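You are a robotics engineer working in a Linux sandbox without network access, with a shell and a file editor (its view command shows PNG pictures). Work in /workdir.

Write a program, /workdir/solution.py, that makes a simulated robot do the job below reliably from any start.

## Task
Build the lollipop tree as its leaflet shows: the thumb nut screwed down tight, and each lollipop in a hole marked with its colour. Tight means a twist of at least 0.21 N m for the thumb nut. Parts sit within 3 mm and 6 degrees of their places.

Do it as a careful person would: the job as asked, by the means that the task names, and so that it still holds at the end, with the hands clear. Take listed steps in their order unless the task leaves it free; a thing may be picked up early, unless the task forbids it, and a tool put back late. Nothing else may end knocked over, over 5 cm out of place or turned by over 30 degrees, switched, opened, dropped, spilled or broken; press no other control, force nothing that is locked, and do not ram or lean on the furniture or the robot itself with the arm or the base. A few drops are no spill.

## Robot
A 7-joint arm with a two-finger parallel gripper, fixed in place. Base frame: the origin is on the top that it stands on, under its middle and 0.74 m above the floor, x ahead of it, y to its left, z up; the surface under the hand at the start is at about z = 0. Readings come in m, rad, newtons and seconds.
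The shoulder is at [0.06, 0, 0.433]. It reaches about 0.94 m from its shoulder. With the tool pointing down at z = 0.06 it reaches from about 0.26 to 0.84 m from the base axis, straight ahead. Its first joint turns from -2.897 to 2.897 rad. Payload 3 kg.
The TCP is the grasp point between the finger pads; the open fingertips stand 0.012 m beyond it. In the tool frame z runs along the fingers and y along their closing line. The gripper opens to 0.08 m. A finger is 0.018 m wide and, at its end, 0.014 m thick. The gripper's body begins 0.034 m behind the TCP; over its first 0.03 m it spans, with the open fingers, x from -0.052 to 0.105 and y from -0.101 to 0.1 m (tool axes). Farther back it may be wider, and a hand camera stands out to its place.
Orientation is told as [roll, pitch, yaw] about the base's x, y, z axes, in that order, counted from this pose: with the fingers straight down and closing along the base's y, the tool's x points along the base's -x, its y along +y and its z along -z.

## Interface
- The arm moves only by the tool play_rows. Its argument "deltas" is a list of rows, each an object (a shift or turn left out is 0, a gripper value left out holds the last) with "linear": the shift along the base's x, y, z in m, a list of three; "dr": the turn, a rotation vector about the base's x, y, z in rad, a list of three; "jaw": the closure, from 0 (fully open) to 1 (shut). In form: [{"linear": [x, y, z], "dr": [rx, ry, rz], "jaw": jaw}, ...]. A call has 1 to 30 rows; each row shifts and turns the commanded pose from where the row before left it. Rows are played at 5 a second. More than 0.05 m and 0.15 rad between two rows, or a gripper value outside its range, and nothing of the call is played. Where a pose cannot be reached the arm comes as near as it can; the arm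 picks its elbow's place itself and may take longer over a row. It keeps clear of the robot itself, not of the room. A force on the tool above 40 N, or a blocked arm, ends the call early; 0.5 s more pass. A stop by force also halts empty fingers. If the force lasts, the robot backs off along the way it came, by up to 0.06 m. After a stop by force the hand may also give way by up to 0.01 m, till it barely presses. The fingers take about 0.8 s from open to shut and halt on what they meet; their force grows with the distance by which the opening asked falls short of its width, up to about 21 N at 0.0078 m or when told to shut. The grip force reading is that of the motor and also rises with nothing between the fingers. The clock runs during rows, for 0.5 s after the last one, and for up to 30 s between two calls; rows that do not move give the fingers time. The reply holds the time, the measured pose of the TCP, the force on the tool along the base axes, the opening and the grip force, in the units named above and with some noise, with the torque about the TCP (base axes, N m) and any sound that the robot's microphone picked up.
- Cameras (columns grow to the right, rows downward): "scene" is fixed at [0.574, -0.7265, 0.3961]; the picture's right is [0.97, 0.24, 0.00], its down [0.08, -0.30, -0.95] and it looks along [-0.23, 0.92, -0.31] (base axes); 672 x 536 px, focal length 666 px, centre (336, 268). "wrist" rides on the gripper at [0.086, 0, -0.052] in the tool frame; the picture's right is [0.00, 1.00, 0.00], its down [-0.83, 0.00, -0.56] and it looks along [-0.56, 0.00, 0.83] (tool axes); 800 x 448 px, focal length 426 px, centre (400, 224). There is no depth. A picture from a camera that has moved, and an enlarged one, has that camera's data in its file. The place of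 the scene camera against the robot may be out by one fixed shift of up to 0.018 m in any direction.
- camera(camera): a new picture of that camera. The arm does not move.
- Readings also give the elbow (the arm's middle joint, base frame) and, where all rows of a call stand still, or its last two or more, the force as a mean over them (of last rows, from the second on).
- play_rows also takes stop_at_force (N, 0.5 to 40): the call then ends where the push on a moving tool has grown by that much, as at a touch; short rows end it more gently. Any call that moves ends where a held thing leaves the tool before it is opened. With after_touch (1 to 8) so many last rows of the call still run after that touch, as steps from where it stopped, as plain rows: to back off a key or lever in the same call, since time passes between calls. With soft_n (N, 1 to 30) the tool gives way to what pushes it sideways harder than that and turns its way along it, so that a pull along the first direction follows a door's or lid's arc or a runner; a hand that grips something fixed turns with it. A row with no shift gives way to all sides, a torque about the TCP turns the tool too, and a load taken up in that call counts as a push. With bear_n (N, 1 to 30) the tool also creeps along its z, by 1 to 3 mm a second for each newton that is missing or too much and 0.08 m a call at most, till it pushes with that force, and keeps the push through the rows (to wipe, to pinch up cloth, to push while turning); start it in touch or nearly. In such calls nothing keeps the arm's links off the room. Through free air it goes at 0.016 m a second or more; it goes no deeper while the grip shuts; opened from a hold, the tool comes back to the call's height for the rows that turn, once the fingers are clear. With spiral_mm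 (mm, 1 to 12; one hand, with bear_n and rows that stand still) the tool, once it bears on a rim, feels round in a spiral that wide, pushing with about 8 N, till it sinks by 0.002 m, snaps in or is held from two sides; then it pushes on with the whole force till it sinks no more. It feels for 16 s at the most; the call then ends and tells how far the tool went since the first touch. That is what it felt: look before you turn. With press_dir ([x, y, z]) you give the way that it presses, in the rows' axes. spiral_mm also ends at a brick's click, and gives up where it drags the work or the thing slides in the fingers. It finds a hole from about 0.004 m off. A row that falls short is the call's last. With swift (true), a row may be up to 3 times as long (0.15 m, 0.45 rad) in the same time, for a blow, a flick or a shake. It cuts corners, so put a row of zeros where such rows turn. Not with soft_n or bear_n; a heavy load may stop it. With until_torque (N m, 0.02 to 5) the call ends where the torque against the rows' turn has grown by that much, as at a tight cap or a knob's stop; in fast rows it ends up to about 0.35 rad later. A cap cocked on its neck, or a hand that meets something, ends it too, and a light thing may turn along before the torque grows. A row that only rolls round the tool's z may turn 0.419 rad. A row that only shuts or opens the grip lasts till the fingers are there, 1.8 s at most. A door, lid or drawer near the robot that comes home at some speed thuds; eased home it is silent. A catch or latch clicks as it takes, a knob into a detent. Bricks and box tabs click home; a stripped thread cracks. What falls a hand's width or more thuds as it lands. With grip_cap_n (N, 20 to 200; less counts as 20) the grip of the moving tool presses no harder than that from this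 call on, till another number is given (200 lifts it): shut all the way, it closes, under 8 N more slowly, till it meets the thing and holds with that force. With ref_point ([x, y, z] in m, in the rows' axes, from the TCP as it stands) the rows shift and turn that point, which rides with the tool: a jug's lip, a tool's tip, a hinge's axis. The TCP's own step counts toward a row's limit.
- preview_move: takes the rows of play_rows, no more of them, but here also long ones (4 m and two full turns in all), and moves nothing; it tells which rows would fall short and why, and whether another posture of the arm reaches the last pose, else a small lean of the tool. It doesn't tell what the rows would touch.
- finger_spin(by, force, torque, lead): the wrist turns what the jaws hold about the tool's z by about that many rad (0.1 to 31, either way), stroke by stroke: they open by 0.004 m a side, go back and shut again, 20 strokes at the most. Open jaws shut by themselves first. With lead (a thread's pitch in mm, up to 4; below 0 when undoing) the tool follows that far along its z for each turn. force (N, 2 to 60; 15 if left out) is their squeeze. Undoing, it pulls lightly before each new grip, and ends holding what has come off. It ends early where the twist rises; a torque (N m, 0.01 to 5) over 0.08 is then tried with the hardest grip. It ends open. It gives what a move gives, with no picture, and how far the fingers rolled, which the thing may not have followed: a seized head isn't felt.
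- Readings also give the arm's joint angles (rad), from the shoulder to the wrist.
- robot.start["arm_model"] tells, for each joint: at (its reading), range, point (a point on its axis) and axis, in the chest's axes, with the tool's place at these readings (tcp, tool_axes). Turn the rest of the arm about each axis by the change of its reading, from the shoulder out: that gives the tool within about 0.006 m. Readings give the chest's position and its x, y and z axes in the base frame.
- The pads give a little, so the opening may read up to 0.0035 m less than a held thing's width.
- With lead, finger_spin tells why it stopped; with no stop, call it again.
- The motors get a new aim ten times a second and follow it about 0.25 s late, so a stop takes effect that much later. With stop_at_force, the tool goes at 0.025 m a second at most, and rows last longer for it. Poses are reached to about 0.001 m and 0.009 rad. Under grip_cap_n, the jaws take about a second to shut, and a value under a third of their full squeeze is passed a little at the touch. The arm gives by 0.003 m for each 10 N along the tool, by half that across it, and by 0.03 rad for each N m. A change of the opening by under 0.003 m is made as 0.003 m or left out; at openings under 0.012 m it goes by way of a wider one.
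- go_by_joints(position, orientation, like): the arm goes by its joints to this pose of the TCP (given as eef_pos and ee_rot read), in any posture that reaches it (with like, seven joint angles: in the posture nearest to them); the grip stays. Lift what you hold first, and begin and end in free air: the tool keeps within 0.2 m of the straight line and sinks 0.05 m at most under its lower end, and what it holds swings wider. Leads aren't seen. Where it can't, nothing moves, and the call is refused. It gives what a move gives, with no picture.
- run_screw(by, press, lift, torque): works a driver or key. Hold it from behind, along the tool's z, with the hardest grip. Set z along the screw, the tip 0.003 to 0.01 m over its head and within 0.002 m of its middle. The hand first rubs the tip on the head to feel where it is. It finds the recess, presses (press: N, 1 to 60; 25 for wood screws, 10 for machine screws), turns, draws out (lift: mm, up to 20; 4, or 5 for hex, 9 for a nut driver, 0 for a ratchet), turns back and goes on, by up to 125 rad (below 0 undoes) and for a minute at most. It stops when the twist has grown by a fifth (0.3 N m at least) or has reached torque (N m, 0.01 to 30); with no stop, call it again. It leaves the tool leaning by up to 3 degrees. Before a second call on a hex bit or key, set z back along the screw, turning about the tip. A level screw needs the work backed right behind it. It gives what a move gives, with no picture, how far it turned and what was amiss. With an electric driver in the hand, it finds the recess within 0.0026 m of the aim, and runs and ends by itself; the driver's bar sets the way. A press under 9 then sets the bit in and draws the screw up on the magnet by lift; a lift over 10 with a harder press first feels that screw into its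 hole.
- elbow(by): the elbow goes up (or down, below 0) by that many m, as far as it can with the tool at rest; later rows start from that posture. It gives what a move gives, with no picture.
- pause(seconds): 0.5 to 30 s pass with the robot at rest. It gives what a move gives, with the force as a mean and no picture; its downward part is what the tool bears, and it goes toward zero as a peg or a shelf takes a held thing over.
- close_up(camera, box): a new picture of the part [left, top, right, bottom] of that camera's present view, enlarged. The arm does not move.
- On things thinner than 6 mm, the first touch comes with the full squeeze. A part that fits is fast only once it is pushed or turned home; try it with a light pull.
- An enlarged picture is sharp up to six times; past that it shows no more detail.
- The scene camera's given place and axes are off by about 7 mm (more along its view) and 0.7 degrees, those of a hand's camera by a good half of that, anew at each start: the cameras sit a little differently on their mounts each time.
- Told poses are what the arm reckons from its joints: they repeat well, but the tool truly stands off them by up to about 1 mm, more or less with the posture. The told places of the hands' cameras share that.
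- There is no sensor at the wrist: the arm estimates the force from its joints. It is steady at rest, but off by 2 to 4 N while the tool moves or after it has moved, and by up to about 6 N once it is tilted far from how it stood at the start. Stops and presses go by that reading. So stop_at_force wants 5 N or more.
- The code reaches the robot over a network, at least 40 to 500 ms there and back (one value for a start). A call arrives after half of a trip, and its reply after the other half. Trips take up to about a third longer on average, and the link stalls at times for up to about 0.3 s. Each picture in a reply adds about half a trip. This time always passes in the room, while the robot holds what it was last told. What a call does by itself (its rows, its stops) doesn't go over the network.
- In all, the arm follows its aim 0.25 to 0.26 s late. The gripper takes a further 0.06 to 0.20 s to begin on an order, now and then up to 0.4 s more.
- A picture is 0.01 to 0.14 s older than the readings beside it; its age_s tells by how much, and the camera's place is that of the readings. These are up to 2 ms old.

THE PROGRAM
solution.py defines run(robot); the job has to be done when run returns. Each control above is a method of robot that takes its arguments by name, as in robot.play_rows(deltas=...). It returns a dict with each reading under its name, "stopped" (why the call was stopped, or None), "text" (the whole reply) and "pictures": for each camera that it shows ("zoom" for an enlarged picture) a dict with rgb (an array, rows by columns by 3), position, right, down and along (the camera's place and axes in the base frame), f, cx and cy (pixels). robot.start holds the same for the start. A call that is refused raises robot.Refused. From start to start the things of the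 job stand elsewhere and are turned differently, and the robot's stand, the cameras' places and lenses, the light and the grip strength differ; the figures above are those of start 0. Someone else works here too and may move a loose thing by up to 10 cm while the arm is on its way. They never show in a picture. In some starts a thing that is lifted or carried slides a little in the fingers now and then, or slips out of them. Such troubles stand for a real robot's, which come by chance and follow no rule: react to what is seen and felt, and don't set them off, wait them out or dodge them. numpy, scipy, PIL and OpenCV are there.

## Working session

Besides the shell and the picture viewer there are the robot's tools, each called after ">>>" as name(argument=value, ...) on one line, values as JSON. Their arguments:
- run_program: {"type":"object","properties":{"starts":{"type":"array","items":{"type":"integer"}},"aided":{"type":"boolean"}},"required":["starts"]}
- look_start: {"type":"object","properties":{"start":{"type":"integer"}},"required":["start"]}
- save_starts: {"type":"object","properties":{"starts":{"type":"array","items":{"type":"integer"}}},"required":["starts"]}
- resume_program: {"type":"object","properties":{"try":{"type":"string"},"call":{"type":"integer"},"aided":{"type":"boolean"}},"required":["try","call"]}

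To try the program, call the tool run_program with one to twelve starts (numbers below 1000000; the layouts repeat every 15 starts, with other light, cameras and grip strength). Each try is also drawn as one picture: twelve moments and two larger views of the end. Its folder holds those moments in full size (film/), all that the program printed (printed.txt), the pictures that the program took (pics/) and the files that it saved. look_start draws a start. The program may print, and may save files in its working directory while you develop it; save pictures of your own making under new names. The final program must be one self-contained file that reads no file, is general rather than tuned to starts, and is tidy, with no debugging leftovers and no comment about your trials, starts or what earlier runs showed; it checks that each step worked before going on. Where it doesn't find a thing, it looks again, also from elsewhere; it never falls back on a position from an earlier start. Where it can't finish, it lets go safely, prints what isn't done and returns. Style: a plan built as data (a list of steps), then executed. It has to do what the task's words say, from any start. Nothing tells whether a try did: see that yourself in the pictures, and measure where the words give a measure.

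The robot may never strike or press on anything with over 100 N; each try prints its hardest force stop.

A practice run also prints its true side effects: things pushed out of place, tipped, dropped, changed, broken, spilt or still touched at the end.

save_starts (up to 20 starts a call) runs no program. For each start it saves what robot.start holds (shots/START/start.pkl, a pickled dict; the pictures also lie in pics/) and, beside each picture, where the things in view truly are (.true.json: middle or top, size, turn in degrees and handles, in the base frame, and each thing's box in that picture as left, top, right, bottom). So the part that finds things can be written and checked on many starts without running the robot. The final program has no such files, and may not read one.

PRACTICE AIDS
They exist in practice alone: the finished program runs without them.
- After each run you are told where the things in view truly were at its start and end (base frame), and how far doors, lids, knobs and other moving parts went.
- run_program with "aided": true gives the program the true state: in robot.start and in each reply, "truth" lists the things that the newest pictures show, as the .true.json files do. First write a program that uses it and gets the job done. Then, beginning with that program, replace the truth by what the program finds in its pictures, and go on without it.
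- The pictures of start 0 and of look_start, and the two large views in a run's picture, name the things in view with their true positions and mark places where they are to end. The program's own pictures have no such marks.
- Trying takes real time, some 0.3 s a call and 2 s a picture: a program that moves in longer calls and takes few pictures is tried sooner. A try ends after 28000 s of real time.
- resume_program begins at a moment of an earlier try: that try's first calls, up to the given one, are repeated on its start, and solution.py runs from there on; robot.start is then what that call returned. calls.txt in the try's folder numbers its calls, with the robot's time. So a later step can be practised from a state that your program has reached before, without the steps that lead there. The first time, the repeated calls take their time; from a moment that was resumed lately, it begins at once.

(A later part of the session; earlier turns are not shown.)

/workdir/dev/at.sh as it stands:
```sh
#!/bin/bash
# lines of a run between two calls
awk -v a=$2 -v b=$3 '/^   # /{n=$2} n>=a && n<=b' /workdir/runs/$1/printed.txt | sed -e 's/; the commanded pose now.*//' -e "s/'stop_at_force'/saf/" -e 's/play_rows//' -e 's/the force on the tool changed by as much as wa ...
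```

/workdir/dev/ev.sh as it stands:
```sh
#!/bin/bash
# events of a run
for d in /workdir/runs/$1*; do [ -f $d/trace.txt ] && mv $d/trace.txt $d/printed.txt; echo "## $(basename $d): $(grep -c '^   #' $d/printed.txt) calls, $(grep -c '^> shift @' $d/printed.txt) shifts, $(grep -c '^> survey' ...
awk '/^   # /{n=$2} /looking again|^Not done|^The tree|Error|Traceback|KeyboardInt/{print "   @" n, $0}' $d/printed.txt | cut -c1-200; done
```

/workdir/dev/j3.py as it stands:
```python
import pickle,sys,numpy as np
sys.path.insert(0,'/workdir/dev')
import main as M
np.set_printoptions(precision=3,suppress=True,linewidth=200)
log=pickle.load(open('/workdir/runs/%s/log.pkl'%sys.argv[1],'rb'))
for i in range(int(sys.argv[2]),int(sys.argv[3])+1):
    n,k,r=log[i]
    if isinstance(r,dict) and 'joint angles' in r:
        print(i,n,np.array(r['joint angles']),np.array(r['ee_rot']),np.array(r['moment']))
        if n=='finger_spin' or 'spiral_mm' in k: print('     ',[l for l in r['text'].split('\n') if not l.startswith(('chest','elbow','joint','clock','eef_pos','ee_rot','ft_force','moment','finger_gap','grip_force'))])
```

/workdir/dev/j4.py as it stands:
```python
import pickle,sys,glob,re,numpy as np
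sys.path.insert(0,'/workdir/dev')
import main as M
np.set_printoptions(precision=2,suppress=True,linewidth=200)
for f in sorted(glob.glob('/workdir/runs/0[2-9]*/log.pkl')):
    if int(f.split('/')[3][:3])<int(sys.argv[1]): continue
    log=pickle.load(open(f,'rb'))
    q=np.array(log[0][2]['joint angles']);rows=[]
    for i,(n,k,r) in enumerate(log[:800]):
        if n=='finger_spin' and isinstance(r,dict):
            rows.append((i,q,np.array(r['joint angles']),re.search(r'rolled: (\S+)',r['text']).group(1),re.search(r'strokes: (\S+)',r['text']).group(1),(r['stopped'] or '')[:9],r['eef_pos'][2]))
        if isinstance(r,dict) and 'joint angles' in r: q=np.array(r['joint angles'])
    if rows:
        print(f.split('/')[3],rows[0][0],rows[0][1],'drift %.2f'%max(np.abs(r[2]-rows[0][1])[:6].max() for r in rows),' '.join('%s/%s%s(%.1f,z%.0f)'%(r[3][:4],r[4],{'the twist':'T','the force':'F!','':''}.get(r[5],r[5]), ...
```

>>> run_program(starts=[94,109,90,103,119,99])

```text
start 94: the program ran to its end; ended at 1282 s after 652 calls; force stops 1, the hardest at 40 N; side effects: none; picture: runs/041_start94/film.png
truly, at the start (base frame, m): lollipop tree foot middle [0.385, -0.06, 0.079], turned -135.0 degrees; large tier middle [0.476, 0.154, 0.03], turned -144.0 degrees; small tier middle [0.217, -0.083, 0.025], turned -134.0 degrees; red lollipop middle [0.339, -0.16, 0.008], turned -109.0 degrees; yellow lollipop middle [0.834, -0.035, 0.008], turned -150.0 degrees; red lollipop middle [0.089, -0.371, 0.009], turned -42.0 degrees; yellow lollipop middle [0.51, -0.188, 0.008], turned 69.0 degrees; yellow lollipop middle [0.523, -0.109, 0.008], turned 56.0 degrees; red lollipop middle [0.762, -0.048, 0.008], turned 137.0 degrees; yellow lollipop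 middle [0.422, -0.224, 0.008], turned -148.0 degrees; green lollipop middle [0.045, -0.165, 0.009], turned -161.0 degrees; green lollipop middle [0.126, -0.217, 0.008], turned -48.0 degrees; green lollipop middle [0.658, -0.032, 0.008], turned -7.0 degrees; thumb nut middle [0.391, -0.482, 0.013], turned -132.0 degrees; long lollipop block middle [0.63, 0.063, 0.014], turned -144.0 degrees
truly, at the end (base frame, m): lollipop tree foot middle [0.372, -0.075, 0.079], turned -156.0 degrees; large tier middle [0.372, -0.074, 0.065], turned 114.0 degrees; small tier middle [0.373, -0.075, 0.12], turned -156.0 degrees; red lollipop middle [0.445, -0.042, 0.085], turned -135.0 degrees; yellow lollipop middle [0.301, -0.049, 0.085], turned -30.0 degrees; red lollipop middle [0.34, -0.002, 0.085], turned 89.0 degrees; yellow lollipop middle [0.399, 0.0, 0.085], turned 104.0 degrees; red lollipop middle [0.302, -0.107, 0.085], turned -127.0 degrees; yellow lollipop middle [0.446, -0.103, 0.085], turned -60.0 degrees; red lollipop middle [0.405, -0.147, 0.085], turned -82.0 degrees; yellow lollipop middle [0.345, -0.149, 0.085], turned -80.0 degrees; green lollipop middle [0.41, -0.089, 0.145], turned -75.0 degrees; green lollipop middle [0.339, -0.06, 0.145], turned 8.0 degrees; green lollipop middle [0.36, -0.113, 0.145], turned -60.0 degrees; green lollipop middle [0.388, -0.039, 0.145], turned 8.0 degrees; thumb nut middle [0.372, -0.075, 0.158], turned -156.0 degrees
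The tree is built.

start 109: the program ran to its end; ended at 2200 s after 866 calls; force stops 0; side effects: none; picture: runs/041_start109/film.png
truly, at the start (base frame, m): lollipop tree foot middle [0.385, -0.06, 0.079], turned -135.0 degrees; large tier middle [0.476, 0.154, 0.03], turned -144.0 degrees; small tier middle [0.217, -0.083, 0.025], turned -134.0 degrees; red lollipop middle [0.339, -0.16, 0.008], turned -109.0 degrees; yellow lollipop middle [0.834, -0.035, 0.008], turned -150.0 degrees; red lollipop middle [0.089, -0.371, 0.009], turned -42.0 degrees; yellow lollipop middle [0.51, -0.188, 0.008], turned 69.0 degrees; red lollipop middle [0.312, 0.071, 0.008], turned -175.0 degrees; yellow lollipop middle [0.523, -0.109, 0.008], turned 56.0 degrees; red lollipop middle [0.762, -0.048, 0.008], turned 137.0 degrees; yellow lollipop middle [0.422, -0.224, 0.008], turned -148.0 degrees; green lollipop middle [0.045, -0.165, 0.009], turned -161.0 degrees; green lollipop middle [0.277, 0.006, 0.008], turned -142.0 degrees; green lollipop middle [0.126, -0.217, 0.008], turned -48.0 degrees; green lollipop middle [0.658, -0.032, 0.008], turned -7.0 degrees; thumb nut middle [0.391, -0.482, 0.013], turned -132.0 degrees
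truly, at the end (base frame, m): lollipop tree foot middle [0.382, -0.065, 0.079], turned -180.0 degrees; large tier middle [0.382, -0.066, 0.065], turned -180.0 degrees; small tier middle [0.382, -0.065, 0.12], turned 90.0 degrees; red lollipop middle [0.381, 0.009, 0.085], turned 53.0 degrees; yellow lollipop middle [0.328, -0.014, 0.085], turned -30.0 degrees; red lollipop middle [0.382, -0.14, 0.085], turned 100.0 degrees; yellow lollipop middle [0.434, -0.013, 0.085], turned 45.0 degrees; red lollipop middle [0.306, -0.066, 0.085], turned -165.0 degrees; yellow lollipop middle [0.329, -0.118, 0.085], turned -129.0 degrees; red lollipop middle [0.457, -0.064, 0.085], turned -30.0 degrees; yellow lollipop middle [0.436, -0.121, 0.085], turned -23.0 degrees; green lollipop middle [0.407, -0.09, 0.145], turned -11.0 degrees; green lollipop middle [0.352, -0.039, 0.145], turned -15.0 degrees; green lollipop middle [0.406, -0.038, 0.145], turned 23.0 degrees; green lollipop middle [0.353, -0.091, 0.145], turned -84.0 degrees; thumb nut middle [0.382, -0.065, 0.158], turned -141.0 degrees
The tree is built.

start 90: the program ran to its end; ended at 1169 s after 567 calls; force stops 0; side effects: none; picture: runs/041_start90/film.png
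truly, at the start (base frame, m): lollipop tree foot middle [0.272, 0.173, 0.079], turned -45.0 degrees; large tier middle [0.064, 0.315, 0.03], turned -45.0 degrees; small tier middle [0.203, -0.059, 0.025], turned -157.0 degrees; red lollipop middle [0.632, -0.08, 0.008], turned 28.0 degrees; yellow lollipop middle [0.344, 0.286, 0.008], turned -159.0 degrees; red lollipop middle [0.345, -0.156, 0.008], turned -81.0 degrees; yellow lollipop middle [0.51, -0.15, 0.008], turned 44.0 degrees; red lollipop middle [0.394, 0.211, 0.008], turned 43.0 degrees; yellow lollipop middle [0.489, 0.144, 0.008], turned 15.0 degrees; red lollipop middle [0.177, 0.521, 0.008], turned -8.0 degrees; yellow lollipop middle [0.349, -0.064, 0.008], turned 78.0 degrees; green lollipop middle [0.677, 0.106, 0.008], turned -80.0 degrees; green lollipop middle [0.442, -0.105, 0.008], turned -7.0 degrees; green lollipop middle [0.56, 0.087, 0.008], turned 175.0 degrees; green lollipop middle [0.484, 0.208, 0.011], turned -75.0 degrees; thumb nut middle [0.262, 0.029, 0.013], turned 29.0 degrees
truly, at the end (base frame, m): lollipop tree foot middle [0.352, 0.17, 0.079], turned -48.0 degrees; large tier middle [0.352, 0.171, 0.065], turned -48.0 degrees; small tier middle [0.352, 0.17, 0.12], turned 132.0 degrees; red lollipop middle [0.411, 0.224, 0.085], turned 0.0 degrees; yellow lollipop middle [0.354, 0.249, 0.085], turned -116.0 degrees; red lollipop middle [0.407, 0.113, 0.085], turned -31.0 degrees; yellow lollipop middle [0.429, 0.165, 0.085], turned -52.0 degrees; red lollipop middle [0.299, 0.23, 0.085], turned 98.0 degrees; yellow lollipop middle [0.349, 0.091, 0.085], turned -53.0 degrees; red lollipop middle [0.296, 0.12, 0.085], turned -90.0 degrees; yellow lollipop middle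 [0.273, 0.175, 0.085], turned 128.0 degrees; green lollipop middle [0.357, 0.21, 0.145], turned 60.0 degrees; green lollipop middle [0.351, 0.13, 0.145], turned -75.0 degrees; green lollipop middle [0.393, 0.167, 0.145], turned -1.0 degrees; green lollipop middle [0.315, 0.175, 0.145], turned 15.0 degrees; thumb nut middle [0.352, 0.17, 0.158], turned 156.0 degrees
The tree is built.

start 103: the program ran to its end; ended at 1148 s after 556 calls; force stops 0; side effects: none; picture: runs/041_start103/film.png
truly, at the start (base frame, m): lollipop tree foot middle [0.414, 0.032, 0.079], turned -45.0 degrees; large tier middle [0.251, 0.139, 0.03], turned -43.0 degrees; small tier middle [0.585, -0.312, 0.025], turned 66.0 degrees; red lollipop middle [0.585, 0.059, 0.008], turned -46.0 degrees; yellow lollipop middle [0.438, 0.249, 0.008], turned 8.0 degrees; red lollipop middle [0.775, -0.012, 0.008], turned -17.0 degrees; yellow lollipop middle [0.528, 0.135, 0.008], turned 58.0 degrees; red lollipop middle [0.208, 0.413, 0.008], turned -152.0 degrees; yellow lollipop middle [0.655, -0.221, 0.008], turned 68.0 degrees; red lollipop middle [0.336, 0.387, 0.008], turned 93.0 degrees; yellow lollipop middle [0.476, -0.114, 0.008], turned 26.0 degrees; green lollipop middle [0.513, -0.088, 0.008], turned -109.0 degrees; green lollipop middle [0.469, -0.267, 0.009], turned 15.0 degrees; green lollipop middle [0.37, -0.146, 0.008], turned 88.0 degrees; green lollipop middle [0.47, 0.173, 0.008], turned -15.0 degrees; thumb nut middle [0.237, -0.157, 0.013], turned -157.0 degrees
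truly, at the end (base frame, m): lollipop tree foot middle [0.448, 0.012, 0.079], turned -60.0 degrees; large tier middle [0.448, 0.013, 0.065], turned -150.0 degrees; small tier middle [0.449, 0.012, 0.12], turned 120.0 degrees; red lollipop middle [0.38, -0.027, 0.085], turned -101.0 degrees; yellow lollipop middle [0.525, -0.008, 0.085], turned -22.0 degrees; red lollipop middle [0.517, 0.053, 0.085], turned 23.0 degrees; yellow lollipop middle [0.429, -0.059, 0.085], turned -134.0 degrees; red lollipop middle [0.41, 0.081, 0.085], turned 66.0 degrees; yellow lollipop middle [0.467, 0.088, 0.085], turned 61.0 degrees; red lollipop middle [0.489, -0.055, 0.085], turned -81.0 degrees; yellow lollipop middle [0.375, 0.032, 0.085], turned 121.0 degrees; green lollipop middle [0.413, 0.02, 0.145], turned -68.0 degrees; green lollipop middle [0.488, 0.002, 0.145], turned 176.0 degrees; green lollipop middle [0.46, 0.05, 0.145], turned 53.0 degrees; green lollipop middle [0.44, -0.026, 0.145], turned 29.0 degrees; thumb nut middle [0.448, 0.012, 0.158], turned 151.0 degrees
The tree is built.

start 119: the program ran to its end; ended at 1345 s after 684 calls; force stops 0; side effects: none; picture: runs/041_start119/film.png
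truly, at the start (base frame, m): lollipop tree foot middle [0.354, 0.098, 0.079], turned -25.0 degrees; large tier middle [0.498, 0.265, 0.03], turned -145.0 degrees; small tier middle [0.222, -0.05, 0.025], turned 20.0 degrees; red lollipop middle [0.278, -0.288, 0.052], turned -17.0 degrees; yellow lollipop middle [0.795, 0.243, 0.008], turned 46.0 degrees; red lollipop middle [0.435, -0.26, 0.008], turned -124.0 degrees; yellow lollipop middle [0.381, -0.362, 0.008], turned -103.0 degrees; red lollipop middle [0.507, -0.146, 0.008], turned -120.0 degrees; yellow lollipop middle [0.488, -0.174, 0.008], turned -107.0 degrees; red lollipop middle [0.795, 0.065, 0.008], turned -12.0 degrees; yellow lollipop middle [0.334, -0.424, 0.008], turned 155.0 degrees; green lollipop middle [0.446, -0.067, 0.008], turned -11.0 degrees; green lollipop middle [0.118, -0.197, 0.008], turned -62.0 degrees; green lollipop middle [0.524, 0.019, 0.008], turned 26.0 degrees; green lollipop middle [0.591, -0.07, 0.008], turned -36.0 degrees; thumb nut middle [0.384, -0.286, 0.013], turned 123.0 degrees
truly, at the end (base frame, m): lollipop tree foot middle [0.454, 0.099, 0.079], turned -25.0 degrees; large tier middle [0.454, 0.099, 0.065], turned 156.0 degrees; small tier middle [0.454, 0.099, 0.12], turned -24.0 degrees; red lollipop middle [0.384, 0.133, 0.085], turned 0.0 degrees; yellow lollipop middle [0.382, 0.074, 0.085], turned -119.0 degrees; red lollipop middle [0.422, 0.03, 0.085], turned -119.0 degrees; yellow lollipop middle [0.48, 0.024, 0.085], turned -105.0 degrees; red lollipop middle [0.523, 0.064, 0.085], turned -30.0 degrees; yellow lollipop middle [0.527, 0.127, 0.085], turned -15.0 degrees; red lollipop middle [0.487, 0.168, 0.085], turned 75.0 degrees; yellow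 lollipop middle [0.426, 0.173, 0.085], turned 75.0 degrees; green lollipop middle [0.47, 0.064, 0.145], turned -45.0 degrees; green lollipop middle [0.489, 0.112, 0.145], turned -148.0 degrees; green lollipop middle [0.441, 0.134, 0.145], turned 90.0 degrees; green lollipop middle [0.416, 0.085, 0.145], turned -132.0 degrees; thumb nut middle [0.454, 0.099, 0.158], turned -80.0 degrees
The tree is built.

start 99: the program ran to its end; ended at 1202 s after 607 calls; force stops 0; side effects: none; picture: runs/041_start99/film.png
truly, at the start (base frame, m): lollipop tree foot middle [0.303, -0.22, 0.079], turned 81.0 degrees; large tier middle [0.25, -0.03, 0.03], turned -91.0 degrees; small tier middle [0.113, -0.38, 0.025], turned 77.0 degrees; red lollipop middle [0.363, -0.65, 0.008], turned -84.0 degrees; yellow lollipop middle [0.476, 0.134, 0.008], turned 55.0 degrees; red lollipop middle [0.491, -0.396, 0.009], turned -50.0 degrees; yellow lollipop middle [0.479, -0.22, 0.008], turned -36.0 degrees; red lollipop middle [0.094, -0.248, 0.008], turned -175.0 degrees; yellow lollipop middle [0.198, -0.185, 0.008], turned -107.0 degrees; red lollipop middle [0.35, 0.12, 0.009], turned -136.0 degrees; yellow lollipop middle [0.411, -0.323, 0.008], turned -95.0 degrees; green lollipop middle [0.492, -0.451, 0.047], turned -25.0 degrees; green lollipop middle [0.223, -0.585, 0.009], turned -95.0 degrees; green lollipop middle [0.24, -0.332, 0.008], turned -48.0 degrees; green lollipop middle [0.408, -0.264, 0.008], turned -70.0 degrees; thumb nut middle [0.098, -0.524, 0.013], turned -156.0 degrees
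truly, at the end (base frame, m): lollipop tree foot middle [0.345, -0.262, 0.079], turned 67.0 degrees; large tier middle [0.346, -0.262, 0.065], turned 157.0 degrees; small tier middle [0.345, -0.261, 0.12], turned 67.0 degrees; red lollipop middle [0.419, -0.294, 0.085], turned -38.0 degrees; yellow lollipop middle [0.374, -0.335, 0.085], turned -75.0 degrees; red lollipop middle [0.316, -0.334, 0.085], turned 143.0 degrees; yellow lollipop middle [0.272, -0.289, 0.085], turned -120.0 degrees; red lollipop middle [0.273, -0.23, 0.085], turned -165.0 degrees; yellow lollipop middle [0.415, -0.233, 0.085], turned 90.0 degrees; red lollipop middle [0.378, -0.191, 0.085], turned -119.0 degrees; yellow lollipop middle [0.317, -0.188, 0.085], turned 112.0 degrees; green lollipop middle [0.36, -0.298, 0.145], turned 143.0 degrees; green lollipop middle [0.383, -0.248, 0.145], turned -16.0 degrees; green lollipop middle [0.331, -0.228, 0.145], turned -120.0 degrees; green lollipop middle [0.309, -0.277, 0.145], turned -104.0 degrees; thumb nut middle [0.345, -0.262, 0.158], turned 0.0 degrees
The tree is built.
```

```bash
cd /workdir; dev/ev.sh 041; cd dev; python3 j4.py 41
```

```text
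## 041_start103: 556 calls, 7 shifts, 4 surveys, 1 misses
   @53 room round the foot: the green lollipop is not where it was; looking again
   @261 green lollipop 3 in its hole: the green lollipop is not where it was; looking again
   @556 The tree is built.
## 041_start109: 866 calls, 14 shifts, 12 surveys, 3 misses
   @47 room round the foot: the yellow lollipop is not where it was; looking again
   @80 room round the foot: the small tier is not where it was; looking again
   @252 the thumb nut screwed down: the nut did not settle on the stud; looking again
   @303 the thumb nut screwed down: the hand was stopped on its way out; looking again
   @345 the thumb nut screwed down: the hand was stopped on its way out; looking again
   @382 the thumb nut screwed down: the hand was stopped on its way out; looking again
   @419 the thumb nut screwed down: the hand was stopped on its way out; looking again
   @491 green lollipop 2 in its hole: the fingers did not get the green lollipop; looking again
   @517 green lollipop 2 in its hole: the fingers did not get the green lollipop; looking again
   @692 red lollipop 3 in its hole: the red lollipop is not where it was; looking again
   @866 The tree is built.
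## 041_start119: 684 calls, 7 shifts, 7 surveys, 4 misses
   @192 the lollipops out of the blocks: the red lollipop is not where it was; looking again
   @412 green lollipop 4 in its hole: the green lollipop is not where it was; looking again
   @684 The tree is built.
## 041_start90: 567 calls, 8 shifts, 3 surveys, 2 misses
   @94 room round the foot: the yellow lollipop is not where it was; looking again
   @567 The tree is built.
## 041_start94: 652 calls, 11 shifts, 4 surveys, 11 misses
   @111 room round the foot: the red lollipop is not where it was; looking again
   @188 the thumb nut screwed down: the arm was stopped on its way; looking again
   @652 The tree is built.
## 041_start99: 607 calls, 8 shifts, 6 surveys, 4 misses
   @52 room round the foot: there is no way to get there; looking again
   @156 room round the foot: the red lollipop is not where it was; looking again
   @209 the small tier on the post: the hand was stopped on its way out; looking again
   @362 green lollipop 4 in its hole: the green lollipop is not where it was; looking again
   @607 The tree is built.
041_start103 193 [-0.02  0.17  0.05  2.75 -0.04  0.23 -1.69] drift 0.50 15.6/6(1.1,z165) 15.6/6(1.1,z162) 6.47/4T(0.5,z160) 0.20/2T(-1.3,z160) 0.38/2T(-1.2,z160)
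041_start109 281 [-0.65  0.42  0.61  2.4   2.57 -0.45  1.48] drift 0.61 15.6/6(1.2,z164) 15.6/6(1.2,z159) 6.82/5T(-0.5,z156) 0.19/2T(-3.3,z155) 1.29/2(-2.4,z154) 0.01/2T(-3.6,z152) 0.01/2T(-0.7,z162)
041_start119 311 [-0.11  0.2   0.3   2.69 -0.23  0.27 -1.68] drift 0.79 15.6/6(0.9,z167) 15.6/6(1.0,z163) 6.21/4T(0.5,z161) 0.03/2T(-1.5,z161) 0.01/2T(-1.6,z161)
041_start90 223 [ 0.35  0.08  0.16  2.9  -0.03  0.16 -1.74] drift 0.72 15.6/6(1.3,z166) 15.6/6(1.0,z166) 6.42/4T(0.6,z165) 0.19/2T(-1.5,z165) 0.29/2T(-1.4,z164)
041_start94 230 [-0.13  0.07 -0.06  2.92  0.    0.15 -2.1 ] drift 0.73 15.6/6(0.7,z169) 15.6/6(0.7,z168) 6.10/3F!(1.0,z168) 0.20/2T(-1.9,z167) 0.01/2T(-2.0,z167) 0.01/2T(-2.0,z167)
041_start99 266 [-0.97  0.16  0.2   2.75 -0.11  0.24 -1.71] drift 0.87 15.6/6(0.9,z168) 15.6/6(0.9,z164) 6.21/4T(0.3,z162) 0.01/2T(-1.7,z162) 0.01/2T(-1.7,z162)
```

```bash
cd /workdir/dev; ./at.sh 041_start109 238 256 230; echo ...; ./at.sh 041_start109 274 306 260 | grep -v "jaw': 0.45"; echo ...; ./at.sh 041_start109 340 346 300; python3 j3.py 041_start109 279 303 | grep -v "^  " | tail -26
```

```text
   # 238 go_by_joints {} t496 [0.6038 0.1474 0.279 ] F [-2.2 -0.8  0.5] g 0.0521 
   # 239 camera
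   # 240 close_up
> find_lean @240 nut [0.4705 0.2001 0.    ] yaw0.0 tilt0.0
< find_lean nut [0.4708 0.2026 0.    ] yaw0.0 tilt0.0 0.5s
< shift  3.7s
< make_room_for  4.3s
===== the thumb nut screwed down @240
> take @240 nut [0.4708 0.2026 0.    ] c1.1 gap52 a180 f0 off[ 0  0 16] legs1/1
> approach @240 nut [0.4708 0.2026 0.    ] c1.1 gap52 a180 f0 off[ 0  0 16] legs1/1
   # 241  {'rows': 1, 'jaw': 0.35} t499 [0.6038 0.1474 0.279 ] F [-2.1 -0.7  0.4] g 0.0521 
   # 242 go_by_joints {} t501 [0.471  0.2025 0.0862] F [ 0.9 -0.3  0.9] g 0.0521 
   # 243 camera
> look_again @243 nut [0.4708 0.2026 0.    ] yaw0.0 tilt0.0
< look_again nut [0.4704 0.2014 0.    ] yaw0.0 tilt0.0 0.0s
   # 244  {saf: 8, 'rows': 3} t505 [0.4712 0.2007 0.0199] F [-0.1  0.2  1.2] g 0.0521 
< approach nut [0.4704 0.2014 0.    ] yaw0.0 tilt0.0 0.1s
   # 245  {'rows': 1, 'jaw': 1.0} t506 [0.4712 0.2007 0.02  ] F [-0.1  0.3  1.2] g 0.0306 
   # 246  {'rows': 5} t508 [0.4702 0.2011 0.1001] F [-0.8  0.3 -1.7] g 0.0306 
> carry @246
   # 247 go_by_joints {} t511 [ 0.5415 -0.0355  0.2983] F [-1.   0.5  0.8] g 0.0306 
   # 248 go_by_joints {} t512 [ 0.387  -0.0604  0.2048] F [ 1.3 -0.3  0.4] g 0.0306 
< carry nut [ 0.3863 -0.0594  0.145 ] c1.0 gap52 a179 f0 off[-1  0 17] legs1/1 0.3s
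   # 249 camera
> follow_tree @249 small tier [ 0.3863 -0.0594  0.095 ] yaw45.3 tilt0.0
> look_again @249 small tier [ 0.3863 -0.0594  0.095 ] yaw45.3 tilt0.0 0.006 ; 0.003 ; 0.0015
< look_again small tier [ 0.3851 -0.0602  0.0922] yaw45.2 tilt0.0 0.1s
< follow_tree small tier [ 0.3851 -0.0602  0.0922] yaw45.2 tilt0.0 0.1s
   # 250  {saf: 8, 'rows': 1} t514 [ 0.386  -0.061   0.1845] F [ 0.8 -1.4  1.8] g 0.0304 
> press_down @250 [ 0.3856 -0.061   0.1615] 0.002
   # 251  {saf: 6, 'rows': 13} t516 [ 0.3861 -0.0611  0.1789] F [ 0.9 -0.6  2.2] g 0.0304 stopped in row 5: touch
< press_down 0.0139 0.0s
> feel_for_post @251
   # 252  {'bear_n': 10, 'spiral_mm': 4, 'press_dir': [0, 0, -1], 'rows': 5} t520 [ 0.3882 -0.0632  0.1734] F [ 0.9 -0.8  1.8] g 0.0304 the tool went since the first touch: [0.002, -0.0021, -0.0055] | stopped in row 5: it sank and
the thumb nut screwed down: the nut did not settle on the stud; looking again
===== the parts found @252
   # 253  {saf: 10, 'rows': 2} t521 [ 0.3878 -0.0632  0.1739] F [ 0.1 -0.2  1. ] g 0.0304 stopped in row 1: touch
   # 254  {'rows': 1, 'jaw': 0.51} t523 [ 0.3878 -0.0632  0.1734] F [0.1 0.2 0.5] g 0.0394 
   # 255  {'rows': 2} t524 [ 0.3858 -0.0612  0.2077] F [-0.4  0.3 -0.5] g 0.0394 
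> abandon @255
> survey @255
   # 256 go_by_joints {} t527 [ 0.3951 -0.1156  0.2434] F [ 0.  1. -1.] g 0.0394 
...
   # 274 go_by_joints {} t567 [ 0.455  -0.1586  0.3456] F [ 0.9 -0.3  2.1] g 0.0524 
   # 275 go_by_joints {} t568 [ 0.4784 -0.1744  0.3612] F [-1.1  0.9  0.7] g 0.0524 
   # 276 go_by_joints {} t570 [ 0.3448 -0.0277  0.1988] F [ 0.3 -0.1 -0.3] g 0.0524 
   # 277 camera
> look_again @277 nut [ 0.3851 -0.0601  0.1505] yaw0.0 tilt0.0
< look_again nut [ 0.3886 -0.0605  0.1505] yaw0.0 tilt0.0 0.0s
   # 278  {saf: 8, 'rows': 5} t575 [ 0.3884 -0.0603  0.1701] F [-0.4  0.2  1. ] g 0.0524 
< approach nut [ 0.3886 -0.0605  0.1505] yaw0.0 tilt0.0 0.7s
> spin_nut @278
   # 279  {'rows': 1} t576 [ 0.3884 -0.0603  0.1703] F [-0.5  0.2  1. ] g 0.0524 
   # 280  {'rows': 1} t577 [ 0.3884 -0.0603  0.1703] F [-0.6  0.1  0.9] g 0.0524 
   # 281 finger_spin {'by': 15.600000000000001, 'force': 15, 'torque': 0.15, 'lead': 1.25} t640 [ 0.3879 -0.058   0.1645] F [-0.2  0.2  0.3] g 0.0482 fingers rolled: 15.603 | strokes: 6
   # 283  {'rows': 1} t642 [ 0.3885 -0.059   0.1646] F [0.1 0.7 0.7] g 0.044 
   # 284  {'rows': 1} t643 [ 0.3883 -0.0588  0.1645] F [0.  0.2 1. ] g 0.044 
   # 285 finger_spin {'by': 15.600000000000001, 'force': 15, 'torque': 0.15, 'lead': 1.25} t706 [ 0.3878 -0.0577  0.1588] F [-0.6 -0.4 -0.7] g 0.0484 fingers rolled: 15.603 | strokes: 6
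   # 287  {'rows': 1} t708 [ 0.3877 -0.0577  0.1586] F [-0.4 -0.1 -1.1] g 0.0442 
   # 288  {'rows': 1} t709 [ 0.388  -0.0586  0.1586] F [ 0.  -0.2 -0.4] g 0.0442 
   # 289 finger_spin {'by': 15.600000000000001, 'force': 15, 'torque': 0.15, 'lead': 1.25} t754 [ 0.3886 -0.0584  0.1562] F [-1.2 -0.5  0.4] g 0.0484 fingers rolled: 6.824 | strokes: 5 | stopped: the twist at the wrist rose to the torque asked for
   # 291  {'rows': 19} t759 [ 0.3884 -0.0581  0.1562] F [-0.4 -0.7  0.3] g 0.0444 
   # 292  {'rows': 19} t763 [ 0.3881 -0.0577  0.1554] F [ 0.1 -0.8  0. ] g 0.0444 out of reach, approached as far as the arm can: row 14 (row 14: joint 6, 7 at its end (1 is at the shoulder); short by 0.001 m and 0.105 rad)
   # 293 finger_spin {'by': 1.3, 'force': 60, 'torque': 0.3, 'lead': 1.25} t777 [ 0.3885 -0.0581  0.1548] F [-1.   0.3  0.3] g 0.048 fingers rolled: 0.192 | strokes: 2 | stopped: the twist at the wrist rose to the torque asked for
   # 295  {'rows': 5} t780 [ 0.388  -0.0568  0.1538] F [ 0.   0.3 -0.2] g 0.044 out of reach, approached as far as the arm can: row 5 (row 5: joint 6, 7 at its end (1 is at the shoulder); short by 0.001 m and 0.087 rad)
   # 296  {'rows': 6} t781 [ 0.3864 -0.0561  0.153 ] F [ 0.   0.  -0.5] g 0.044 out of reach, approached as far as the arm can: row 1 (row 1: joint 6, 7 at its end (1 is at the shoulder); short by 0.002 m and 0.052 rad)
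   # 297 finger_spin {'by': 1.3, 'force': 60, 'torque': 0.3, 'lead': 1.25} t790 [ 0.3978 -0.0546  0.1543] F [ 0.  -0.9  0.2] g 0.048 fingers rolled: 1.292 | strokes: 2
   # 299  {'rows': 10} t794 [ 0.3979 -0.0548  0.1541] F [-1.8  0.8  0.7] g 0.0442 
   # 300  {'rows': 10} t796 [ 0.3954 -0.0534  0.1529] F [-3.6  1.2  1.7] g 0.0447 out of reach, approached as far as the arm can: row 4 (row 4: joint 6, 7 at its end (1 is at the shoulder); short by 0.001 m and 0.087 rad)
   # 301 finger_spin {'by': 1.3, 'force': 60, 'torque': 0.3, 'lead': 1.25} t810 [ 0.3889 -0.053   0.152 ] F [-0.2  0.5  0. ] g 0.0477 fingers rolled: 0.017 | strokes: 2 | stopped: the twist at the wrist rose to the torque asked for
   # 303  {'rows': 3} t813 [ 0.3885 -0.0524  0.1724] F [-0.3 -0.1 -0.9] g 0.0438 out of reach, approached as far as the arm can: row 2 (row 2: joint 6, 7 at its end (1 is at the shoulder); short by 0.02 m and 0.0 rad)
the thumb nut screwed down: the hand was stopped on its way out; looking again
===== the parts found @303
   # 304  {'rows': 2} t814 [ 0.3875 -0.0524  0.1759] F [-0.2  0.3 -1.2] g 0.0438 out of reach, approached as far as the arm can: row 1 (row 1: joint 6, 7 at its end (1 is at the shoulder); short by 0.016 m and 0.0 rad)
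> abandon @304
> survey @304
   # 305 go_by_joints {} t817 [0.4095 0.1448 0.2263] F [ 0.2 -0.3  0.5] g 0.0438 
   # 306 go_by_joints {} t820 [0.475  0.0425 0.1941] F [-1.2  1.3  0.5] g 0.0438 
...
   # 340  {'rows': 1, 'jaw': 0.45} t946 [ 0.3862 -0.061   0.1603] F [-1.2 -0.6  0.3] g 0.0438 
   # 341  {'rows': 9} t949 [ 0.3864 -0.0608  0.1605] F [-0.9 -0.2  1. ] g 0.0438 
   # 342  {'rows': 9} t951 [ 0.3855 -0.0602  0.1594] F [ 0.1 -0.4  0.8] g 0.0438 out of reach, approached as far as the arm can: row 7 (row 7: joint 6, 7 at its end (1 is at the shoulder); short by 0.002 m and 0.087 rad)
   # 343 finger_spin {'by': 1.3, 'force': 60, 'torque': 0.3, 'lead': 1.25} t964 [ 0.3862 -0.0602  0.1593] F [-0.2 -0.3  0.6] g 0.0464 fingers rolled: 0.017 | strokes: 2 | stopped: the twist at the wrist rose to the torque asked for
   # 344  {'rows': 1, 'jaw': 0.45} t966 [ 0.3862 -0.0602  0.1593] F [-0.1 -0.2  0.5] g 0.0433 
   # 345  {'rows': 4} t967 [ 0.3856 -0.0593  0.1655] F [ 0.1 -0.1 -0.6] g 0.0433 out of reach, approached as far as the arm can: row 1 (row 1: joint 6, 7 at its end (1 is at the shoulder); short by 0.009 m and 0.0 rad)
the thumb nut screwed down: the hand was stopped on its way out; looking again
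===== the parts found @345
   # 346  {'rows': 3} t968 [ 0.3841 -0.0589  0.1728] F [-0.1 -0.9 -1.4] g 0.0433 out of reach, approached as far as the arm can: row 1 (row 1: joint 6, 7 at its end (1 is at the shoulder); short by 0.011 m and 0.017 rad)
> abandon @346
> survey @346
279 play_rows [-0.653  0.424  0.606  2.4    2.573 -0.449  1.48 ] [-0.002  0.     2.093] [-0.14  0.05  0.16]
280 play_rows [-0.653  0.424  0.606  2.4    2.573 -0.449  1.48 ] [-0.002  0.     2.093] [-0.13  0.04  0.15]
281 finger_spin [-0.487  0.412  0.407  2.374  2.744 -0.417  1.211] [ 0.002 -0.004  2.187] [0.05 0.18 0.06]
282 play_rows [-0.487  0.412  0.407  2.374  2.744 -0.417  1.211] [ 0.002 -0.004  2.187] [0.04 0.19 0.04]
283 play_rows [-0.48   0.412  0.396  2.372  2.754 -0.417  1.239] [ 0.002 -0.003  2.145] [-0.06  0.23  0.07]
284 play_rows [-0.469  0.41   0.382  2.37   2.768 -0.415  1.272] [ 0.002 -0.003  2.098] [-0.08  0.19  0.01]
285 finger_spin [-0.478  0.421  0.4    2.381  2.728 -0.394  1.237] [-0.007  0.     2.178] [ 0.02 -0.02  0.03]
286 play_rows [-0.478  0.421  0.4    2.381  2.728 -0.394  1.237] [-0.007  0.     2.178] [0.04 0.   0.03]
287 play_rows [-0.443  0.419  0.372  2.379  2.73  -0.398  1.288] [0.003 0.007 2.136] [-0.06 -0.02 -0.02]
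288 play_rows [-0.435  0.421  0.358  2.374  2.744 -0.398  1.319] [0.004 0.007 2.087] [-0.11  0.07 -0.03]
289 finger_spin [-0.948  0.6    0.983  2.496  2.039 -0.564 -0.476] [ 0.005 -0.007 -1.693] [ 0.04  0.17 -0.17]
290 play_rows [-0.948  0.6    0.983  2.496  2.039 -0.564 -0.476] [ 0.005 -0.007 -1.693] [ 0.03  0.17 -0.18]
291 play_rows [-0.874  0.55   0.897  2.473  2.152 -0.51  -2.482] [-0.002 -0.005  0.206] [0.11 0.12 0.07]
292 play_rows [-0.972  0.618  1.005  2.499  2.021 -0.572 -3.656] [-0.004 -0.002  1.498] [0.14 0.17 0.03]
293 finger_spin [-0.918  0.583  0.948  2.487  2.075 -0.539 -3.344] [-0.005  0.002  1.143] [-0.22  0.09 -0.04]
294 play_rows [-0.918  0.583  0.948  2.487  2.075 -0.539 -3.344] [-0.005  0.002  1.143] [-0.2   0.09 -0.05]
295 play_rows [-0.976  0.625  1.014  2.51   1.986 -0.578 -3.643] [-0.009  0.004  1.522] [0.03 0.11 0.02]
296 play_rows [-0.972  0.616  1.016  2.529  1.96  -0.565 -3.653] [-0.016  0.007  1.567] [0.14 0.17 0.02]
297 finger_spin [-0.916  0.602  0.963  2.478  2.032 -0.553 -2.428] [-0.011 -0.016  0.272] [-0.07  0.01 -0.04]
298 play_rows [-0.916  0.602  0.963  2.478  2.032 -0.553 -2.428] [-0.011 -0.016  0.272] [-0.06  0.03 -0.06]
299 play_rows [-0.915  0.62   0.955  2.452  2.072 -0.572 -3.386] [0.    0.002 1.18 ] [0.12 0.07 0.16]
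300 play_rows [-0.93   0.625  0.974  2.468  2.047 -0.571 -3.639] [-0.002 -0.003  1.459] [ 0.18  0.15 -0.11]
301 finger_spin [-0.929  0.602  0.974  2.505  2.018 -0.546 -3.569] [-0.01  -0.001  1.435] [-0.12  0.29  0.  ]
302 play_rows [-0.929  0.602  0.974  2.505  2.018 -0.546 -3.569] [-0.01  -0.001  1.435] [-0.13  0.33 -0.02]
303 play_rows [-1.005  0.576  1.059  2.503  2.089 -0.583 -3.63 ] [-0.014  0.002  1.428] [-0.06  0.23 -0.13]
```

```bash
cd /workdir/dev; ./at.sh 041_start94 180 192 260; echo ...; ./at.sh 041_start94 222 245 200 | grep -v "jaw': 0.45"
```

```text
   # 180 go_by_joints {} t340 [ 0.3548 -0.3424  0.2241] F [-0.1  0.2  0. ] g 0.0522 
   # 181 go_by_joints {} t342 [ 0.3747 -0.4845  0.0834] F [-0.4 -0.4  0. ] g 0.0522 
   # 182 camera
> look_again @182 nut [ 0.3918 -0.4819  0.    ] yaw0.0 tilt0.0
< look_again nut [ 0.3905 -0.4822  0.    ] yaw0.0 tilt0.0 0.0s
   # 183  {saf: 8, 'rows': 3} t347 [ 0.3903 -0.4825  0.0165] F [-0.1  2.5 -1.1] g 0.0522 
< approach nut [ 0.3905 -0.4822  0.    ] yaw0.0 tilt0.0 0.4s
   # 184  {'rows': 1, 'jaw': 1.0} t348 [ 0.3903 -0.4825  0.0164] F [ 0.   2.4 -1. ] g 0.0306 
   # 185  {'rows': 4} t350 [ 0.3723 -0.486   0.0836] F [-1.6  2.  -1.3] g 0.0306 
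> put_down @185
   # 186 go_by_joints {} t354 [ 0.2311 -0.4321  0.3462] F [-0.1 -0.3 -1. ] g 0.0306 
   # 187 go_by_joints {} t356 [0.5259 0.1843 0.1568] F [ 0.8 -0.4 -0.9] g 0.0306 
   # 188 go_by_joints {} t356 [0.5261 0.1836 0.157 ] F [-0.2  0.1 -1.1] g 0.0 heard: thud | stopped: the held thing left the tool; the commanded pose is now the measured one
the thumb nut screwed down: the arm was stopped on its way; looking again
===== the parts found @188
> abandon @188
   # 189  {'rows': 7} t358 [0.526  0.184  0.3167] F [ 0.6 -0.1 -0.6] g 0.0 
> survey @189
   # 190 go_by_joints {} t361 [0.5282 0.2575 0.3468] F [-0.3 -0.9 -0.7] g 0.0 
   # 191 go_by_joints {} t362 [0.5239 0.2884 0.3488] F [0.3 0.6 0.5] g 0.0 
   # 192 camera
...
   # 222  {'rows': 5} t409 [0.5274 0.1848 0.0963] F [ 0.6  0.1 -1.6] g 0.0306 
> carry @222
   # 223 go_by_joints {} t412 [ 0.5401 -0.0338  0.2966] F [-0.6  0.4 -1.7] g 0.0306 
   # 224 go_by_joints {} t413 [ 0.3854 -0.0592  0.2033] F [ 0.3  0.2 -0.7] g 0.0306 
< carry nut [ 0.3859 -0.0592  0.145 ] c1.1 gap52 a179 f0 off[ 0  0 16] legs1/1 0.5s
   # 225 camera
> follow_tree @225 small tier [ 0.3861 -0.0596  0.095 ] yaw-135.0 tilt0.0
> look_again @225 small tier [ 0.3861 -0.0596  0.095 ] yaw-135.0 tilt0.0 0.006 ; 0.003 ; 0.0015
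< look_again small tier [ 0.3853 -0.0605  0.0956] yaw-135.0 tilt0.0 0.1s
< follow_tree small tier [ 0.3853 -0.0605  0.0956] yaw-135.0 tilt0.0 0.1s
   # 226  {saf: 8, 'rows': 1} t414 [ 0.3847 -0.0603  0.18  ] F [ 0.2 -0.1 -0.3] g 0.0306 
> press_down @226 [ 0.3853 -0.0604  0.1607] 0.002
   # 227  {saf: 6, 'rows': 13} t416 [ 0.3858 -0.0611  0.1686] F [-0.4  0.6  2.4] g 0.0304 stopped in row 8: touch
< press_down 0.0076 0.0s
> spin_nut @227
   # 228  {'rows': 1} t417 [ 0.3858 -0.0611  0.1686] F [ 0.6 -3.1  1. ] g 0.0304 
   # 229  {'rows': 1} t418 [ 0.3858 -0.0611  0.1686] F [ 0.5 -3.1  1. ] g 0.0304 
   # 230 finger_spin {'by': 15.600000000000001, 'force': 15, 'torque': 0.15, 'lead': 1.25} t474 [ 0.3832 -0.0632  0.1691] F [ 0.   1.7 -0.8] g 0.0474 fingers rolled: 15.603 | strokes: 6
   # 232  {'rows': 15} t479 [ 0.3832 -0.0631  0.1692] F [ 0.2 -0.1 -0.5] g 0.0444 
   # 233  {'rows': 15} t482 [ 0.3833 -0.0628  0.1691] F [ 0.7  1.6 -1.4] g 0.0444 
   # 234 finger_spin {'by': 15.600000000000001, 'force': 15, 'torque': 0.15, 'lead': 1.25} t539 [ 0.376  -0.0718  0.168 ] F [ 0.3 -0.7 -0.4] g 0.0483 fingers rolled: 15.603 | strokes: 6
   # 236  {'rows': 16} t544 [ 0.3758 -0.0714  0.1681] F [ 0.   0.6 -0.4] g 0.0444 
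   # 237  {'rows': 16} t547 [ 0.376  -0.0715  0.1681] F [0.8 0.1 0.6] g 0.0444 
   # 238 finger_spin {'by': 15.600000000000001, 'force': 15, 'torque': 0.15, 'lead': 1.25} t567 [ 0.373  -0.0781  0.1675] F [-2.2 -1.3  1.5] g 0.0301 stopped: the force on the tool passed its limit at
   # 240  {'rows': 17} t572 [ 0.3738 -0.0777  0.1678] F [-0.2  0.  -0.5] g 0.0442 
   # 241  {'rows': 17} t576 [ 0.3738 -0.0778  0.1677] F [1.6 0.8 0.7] g 0.0442 
   # 242 finger_spin {'by': 15.600000000000001, 'force': 15, 'torque': 0.15, 'lead': 1.25} t589 [ 0.3727 -0.078   0.1672] F [-0.1  0.   1. ] g 0.0481 fingers rolled: 0.209 | strokes: 2 | stopped: the 
   # 244  {'rows': 2} t591 [ 0.3726 -0.0779  0.1671] F [-0.8  0.3 -1.3] g 0.0442 
   # 245  {'rows': 2} t592 [ 0.3726 -0.0776  0.167 ] F [ 0.2  0.8 -0.3] g 0.0442 
```

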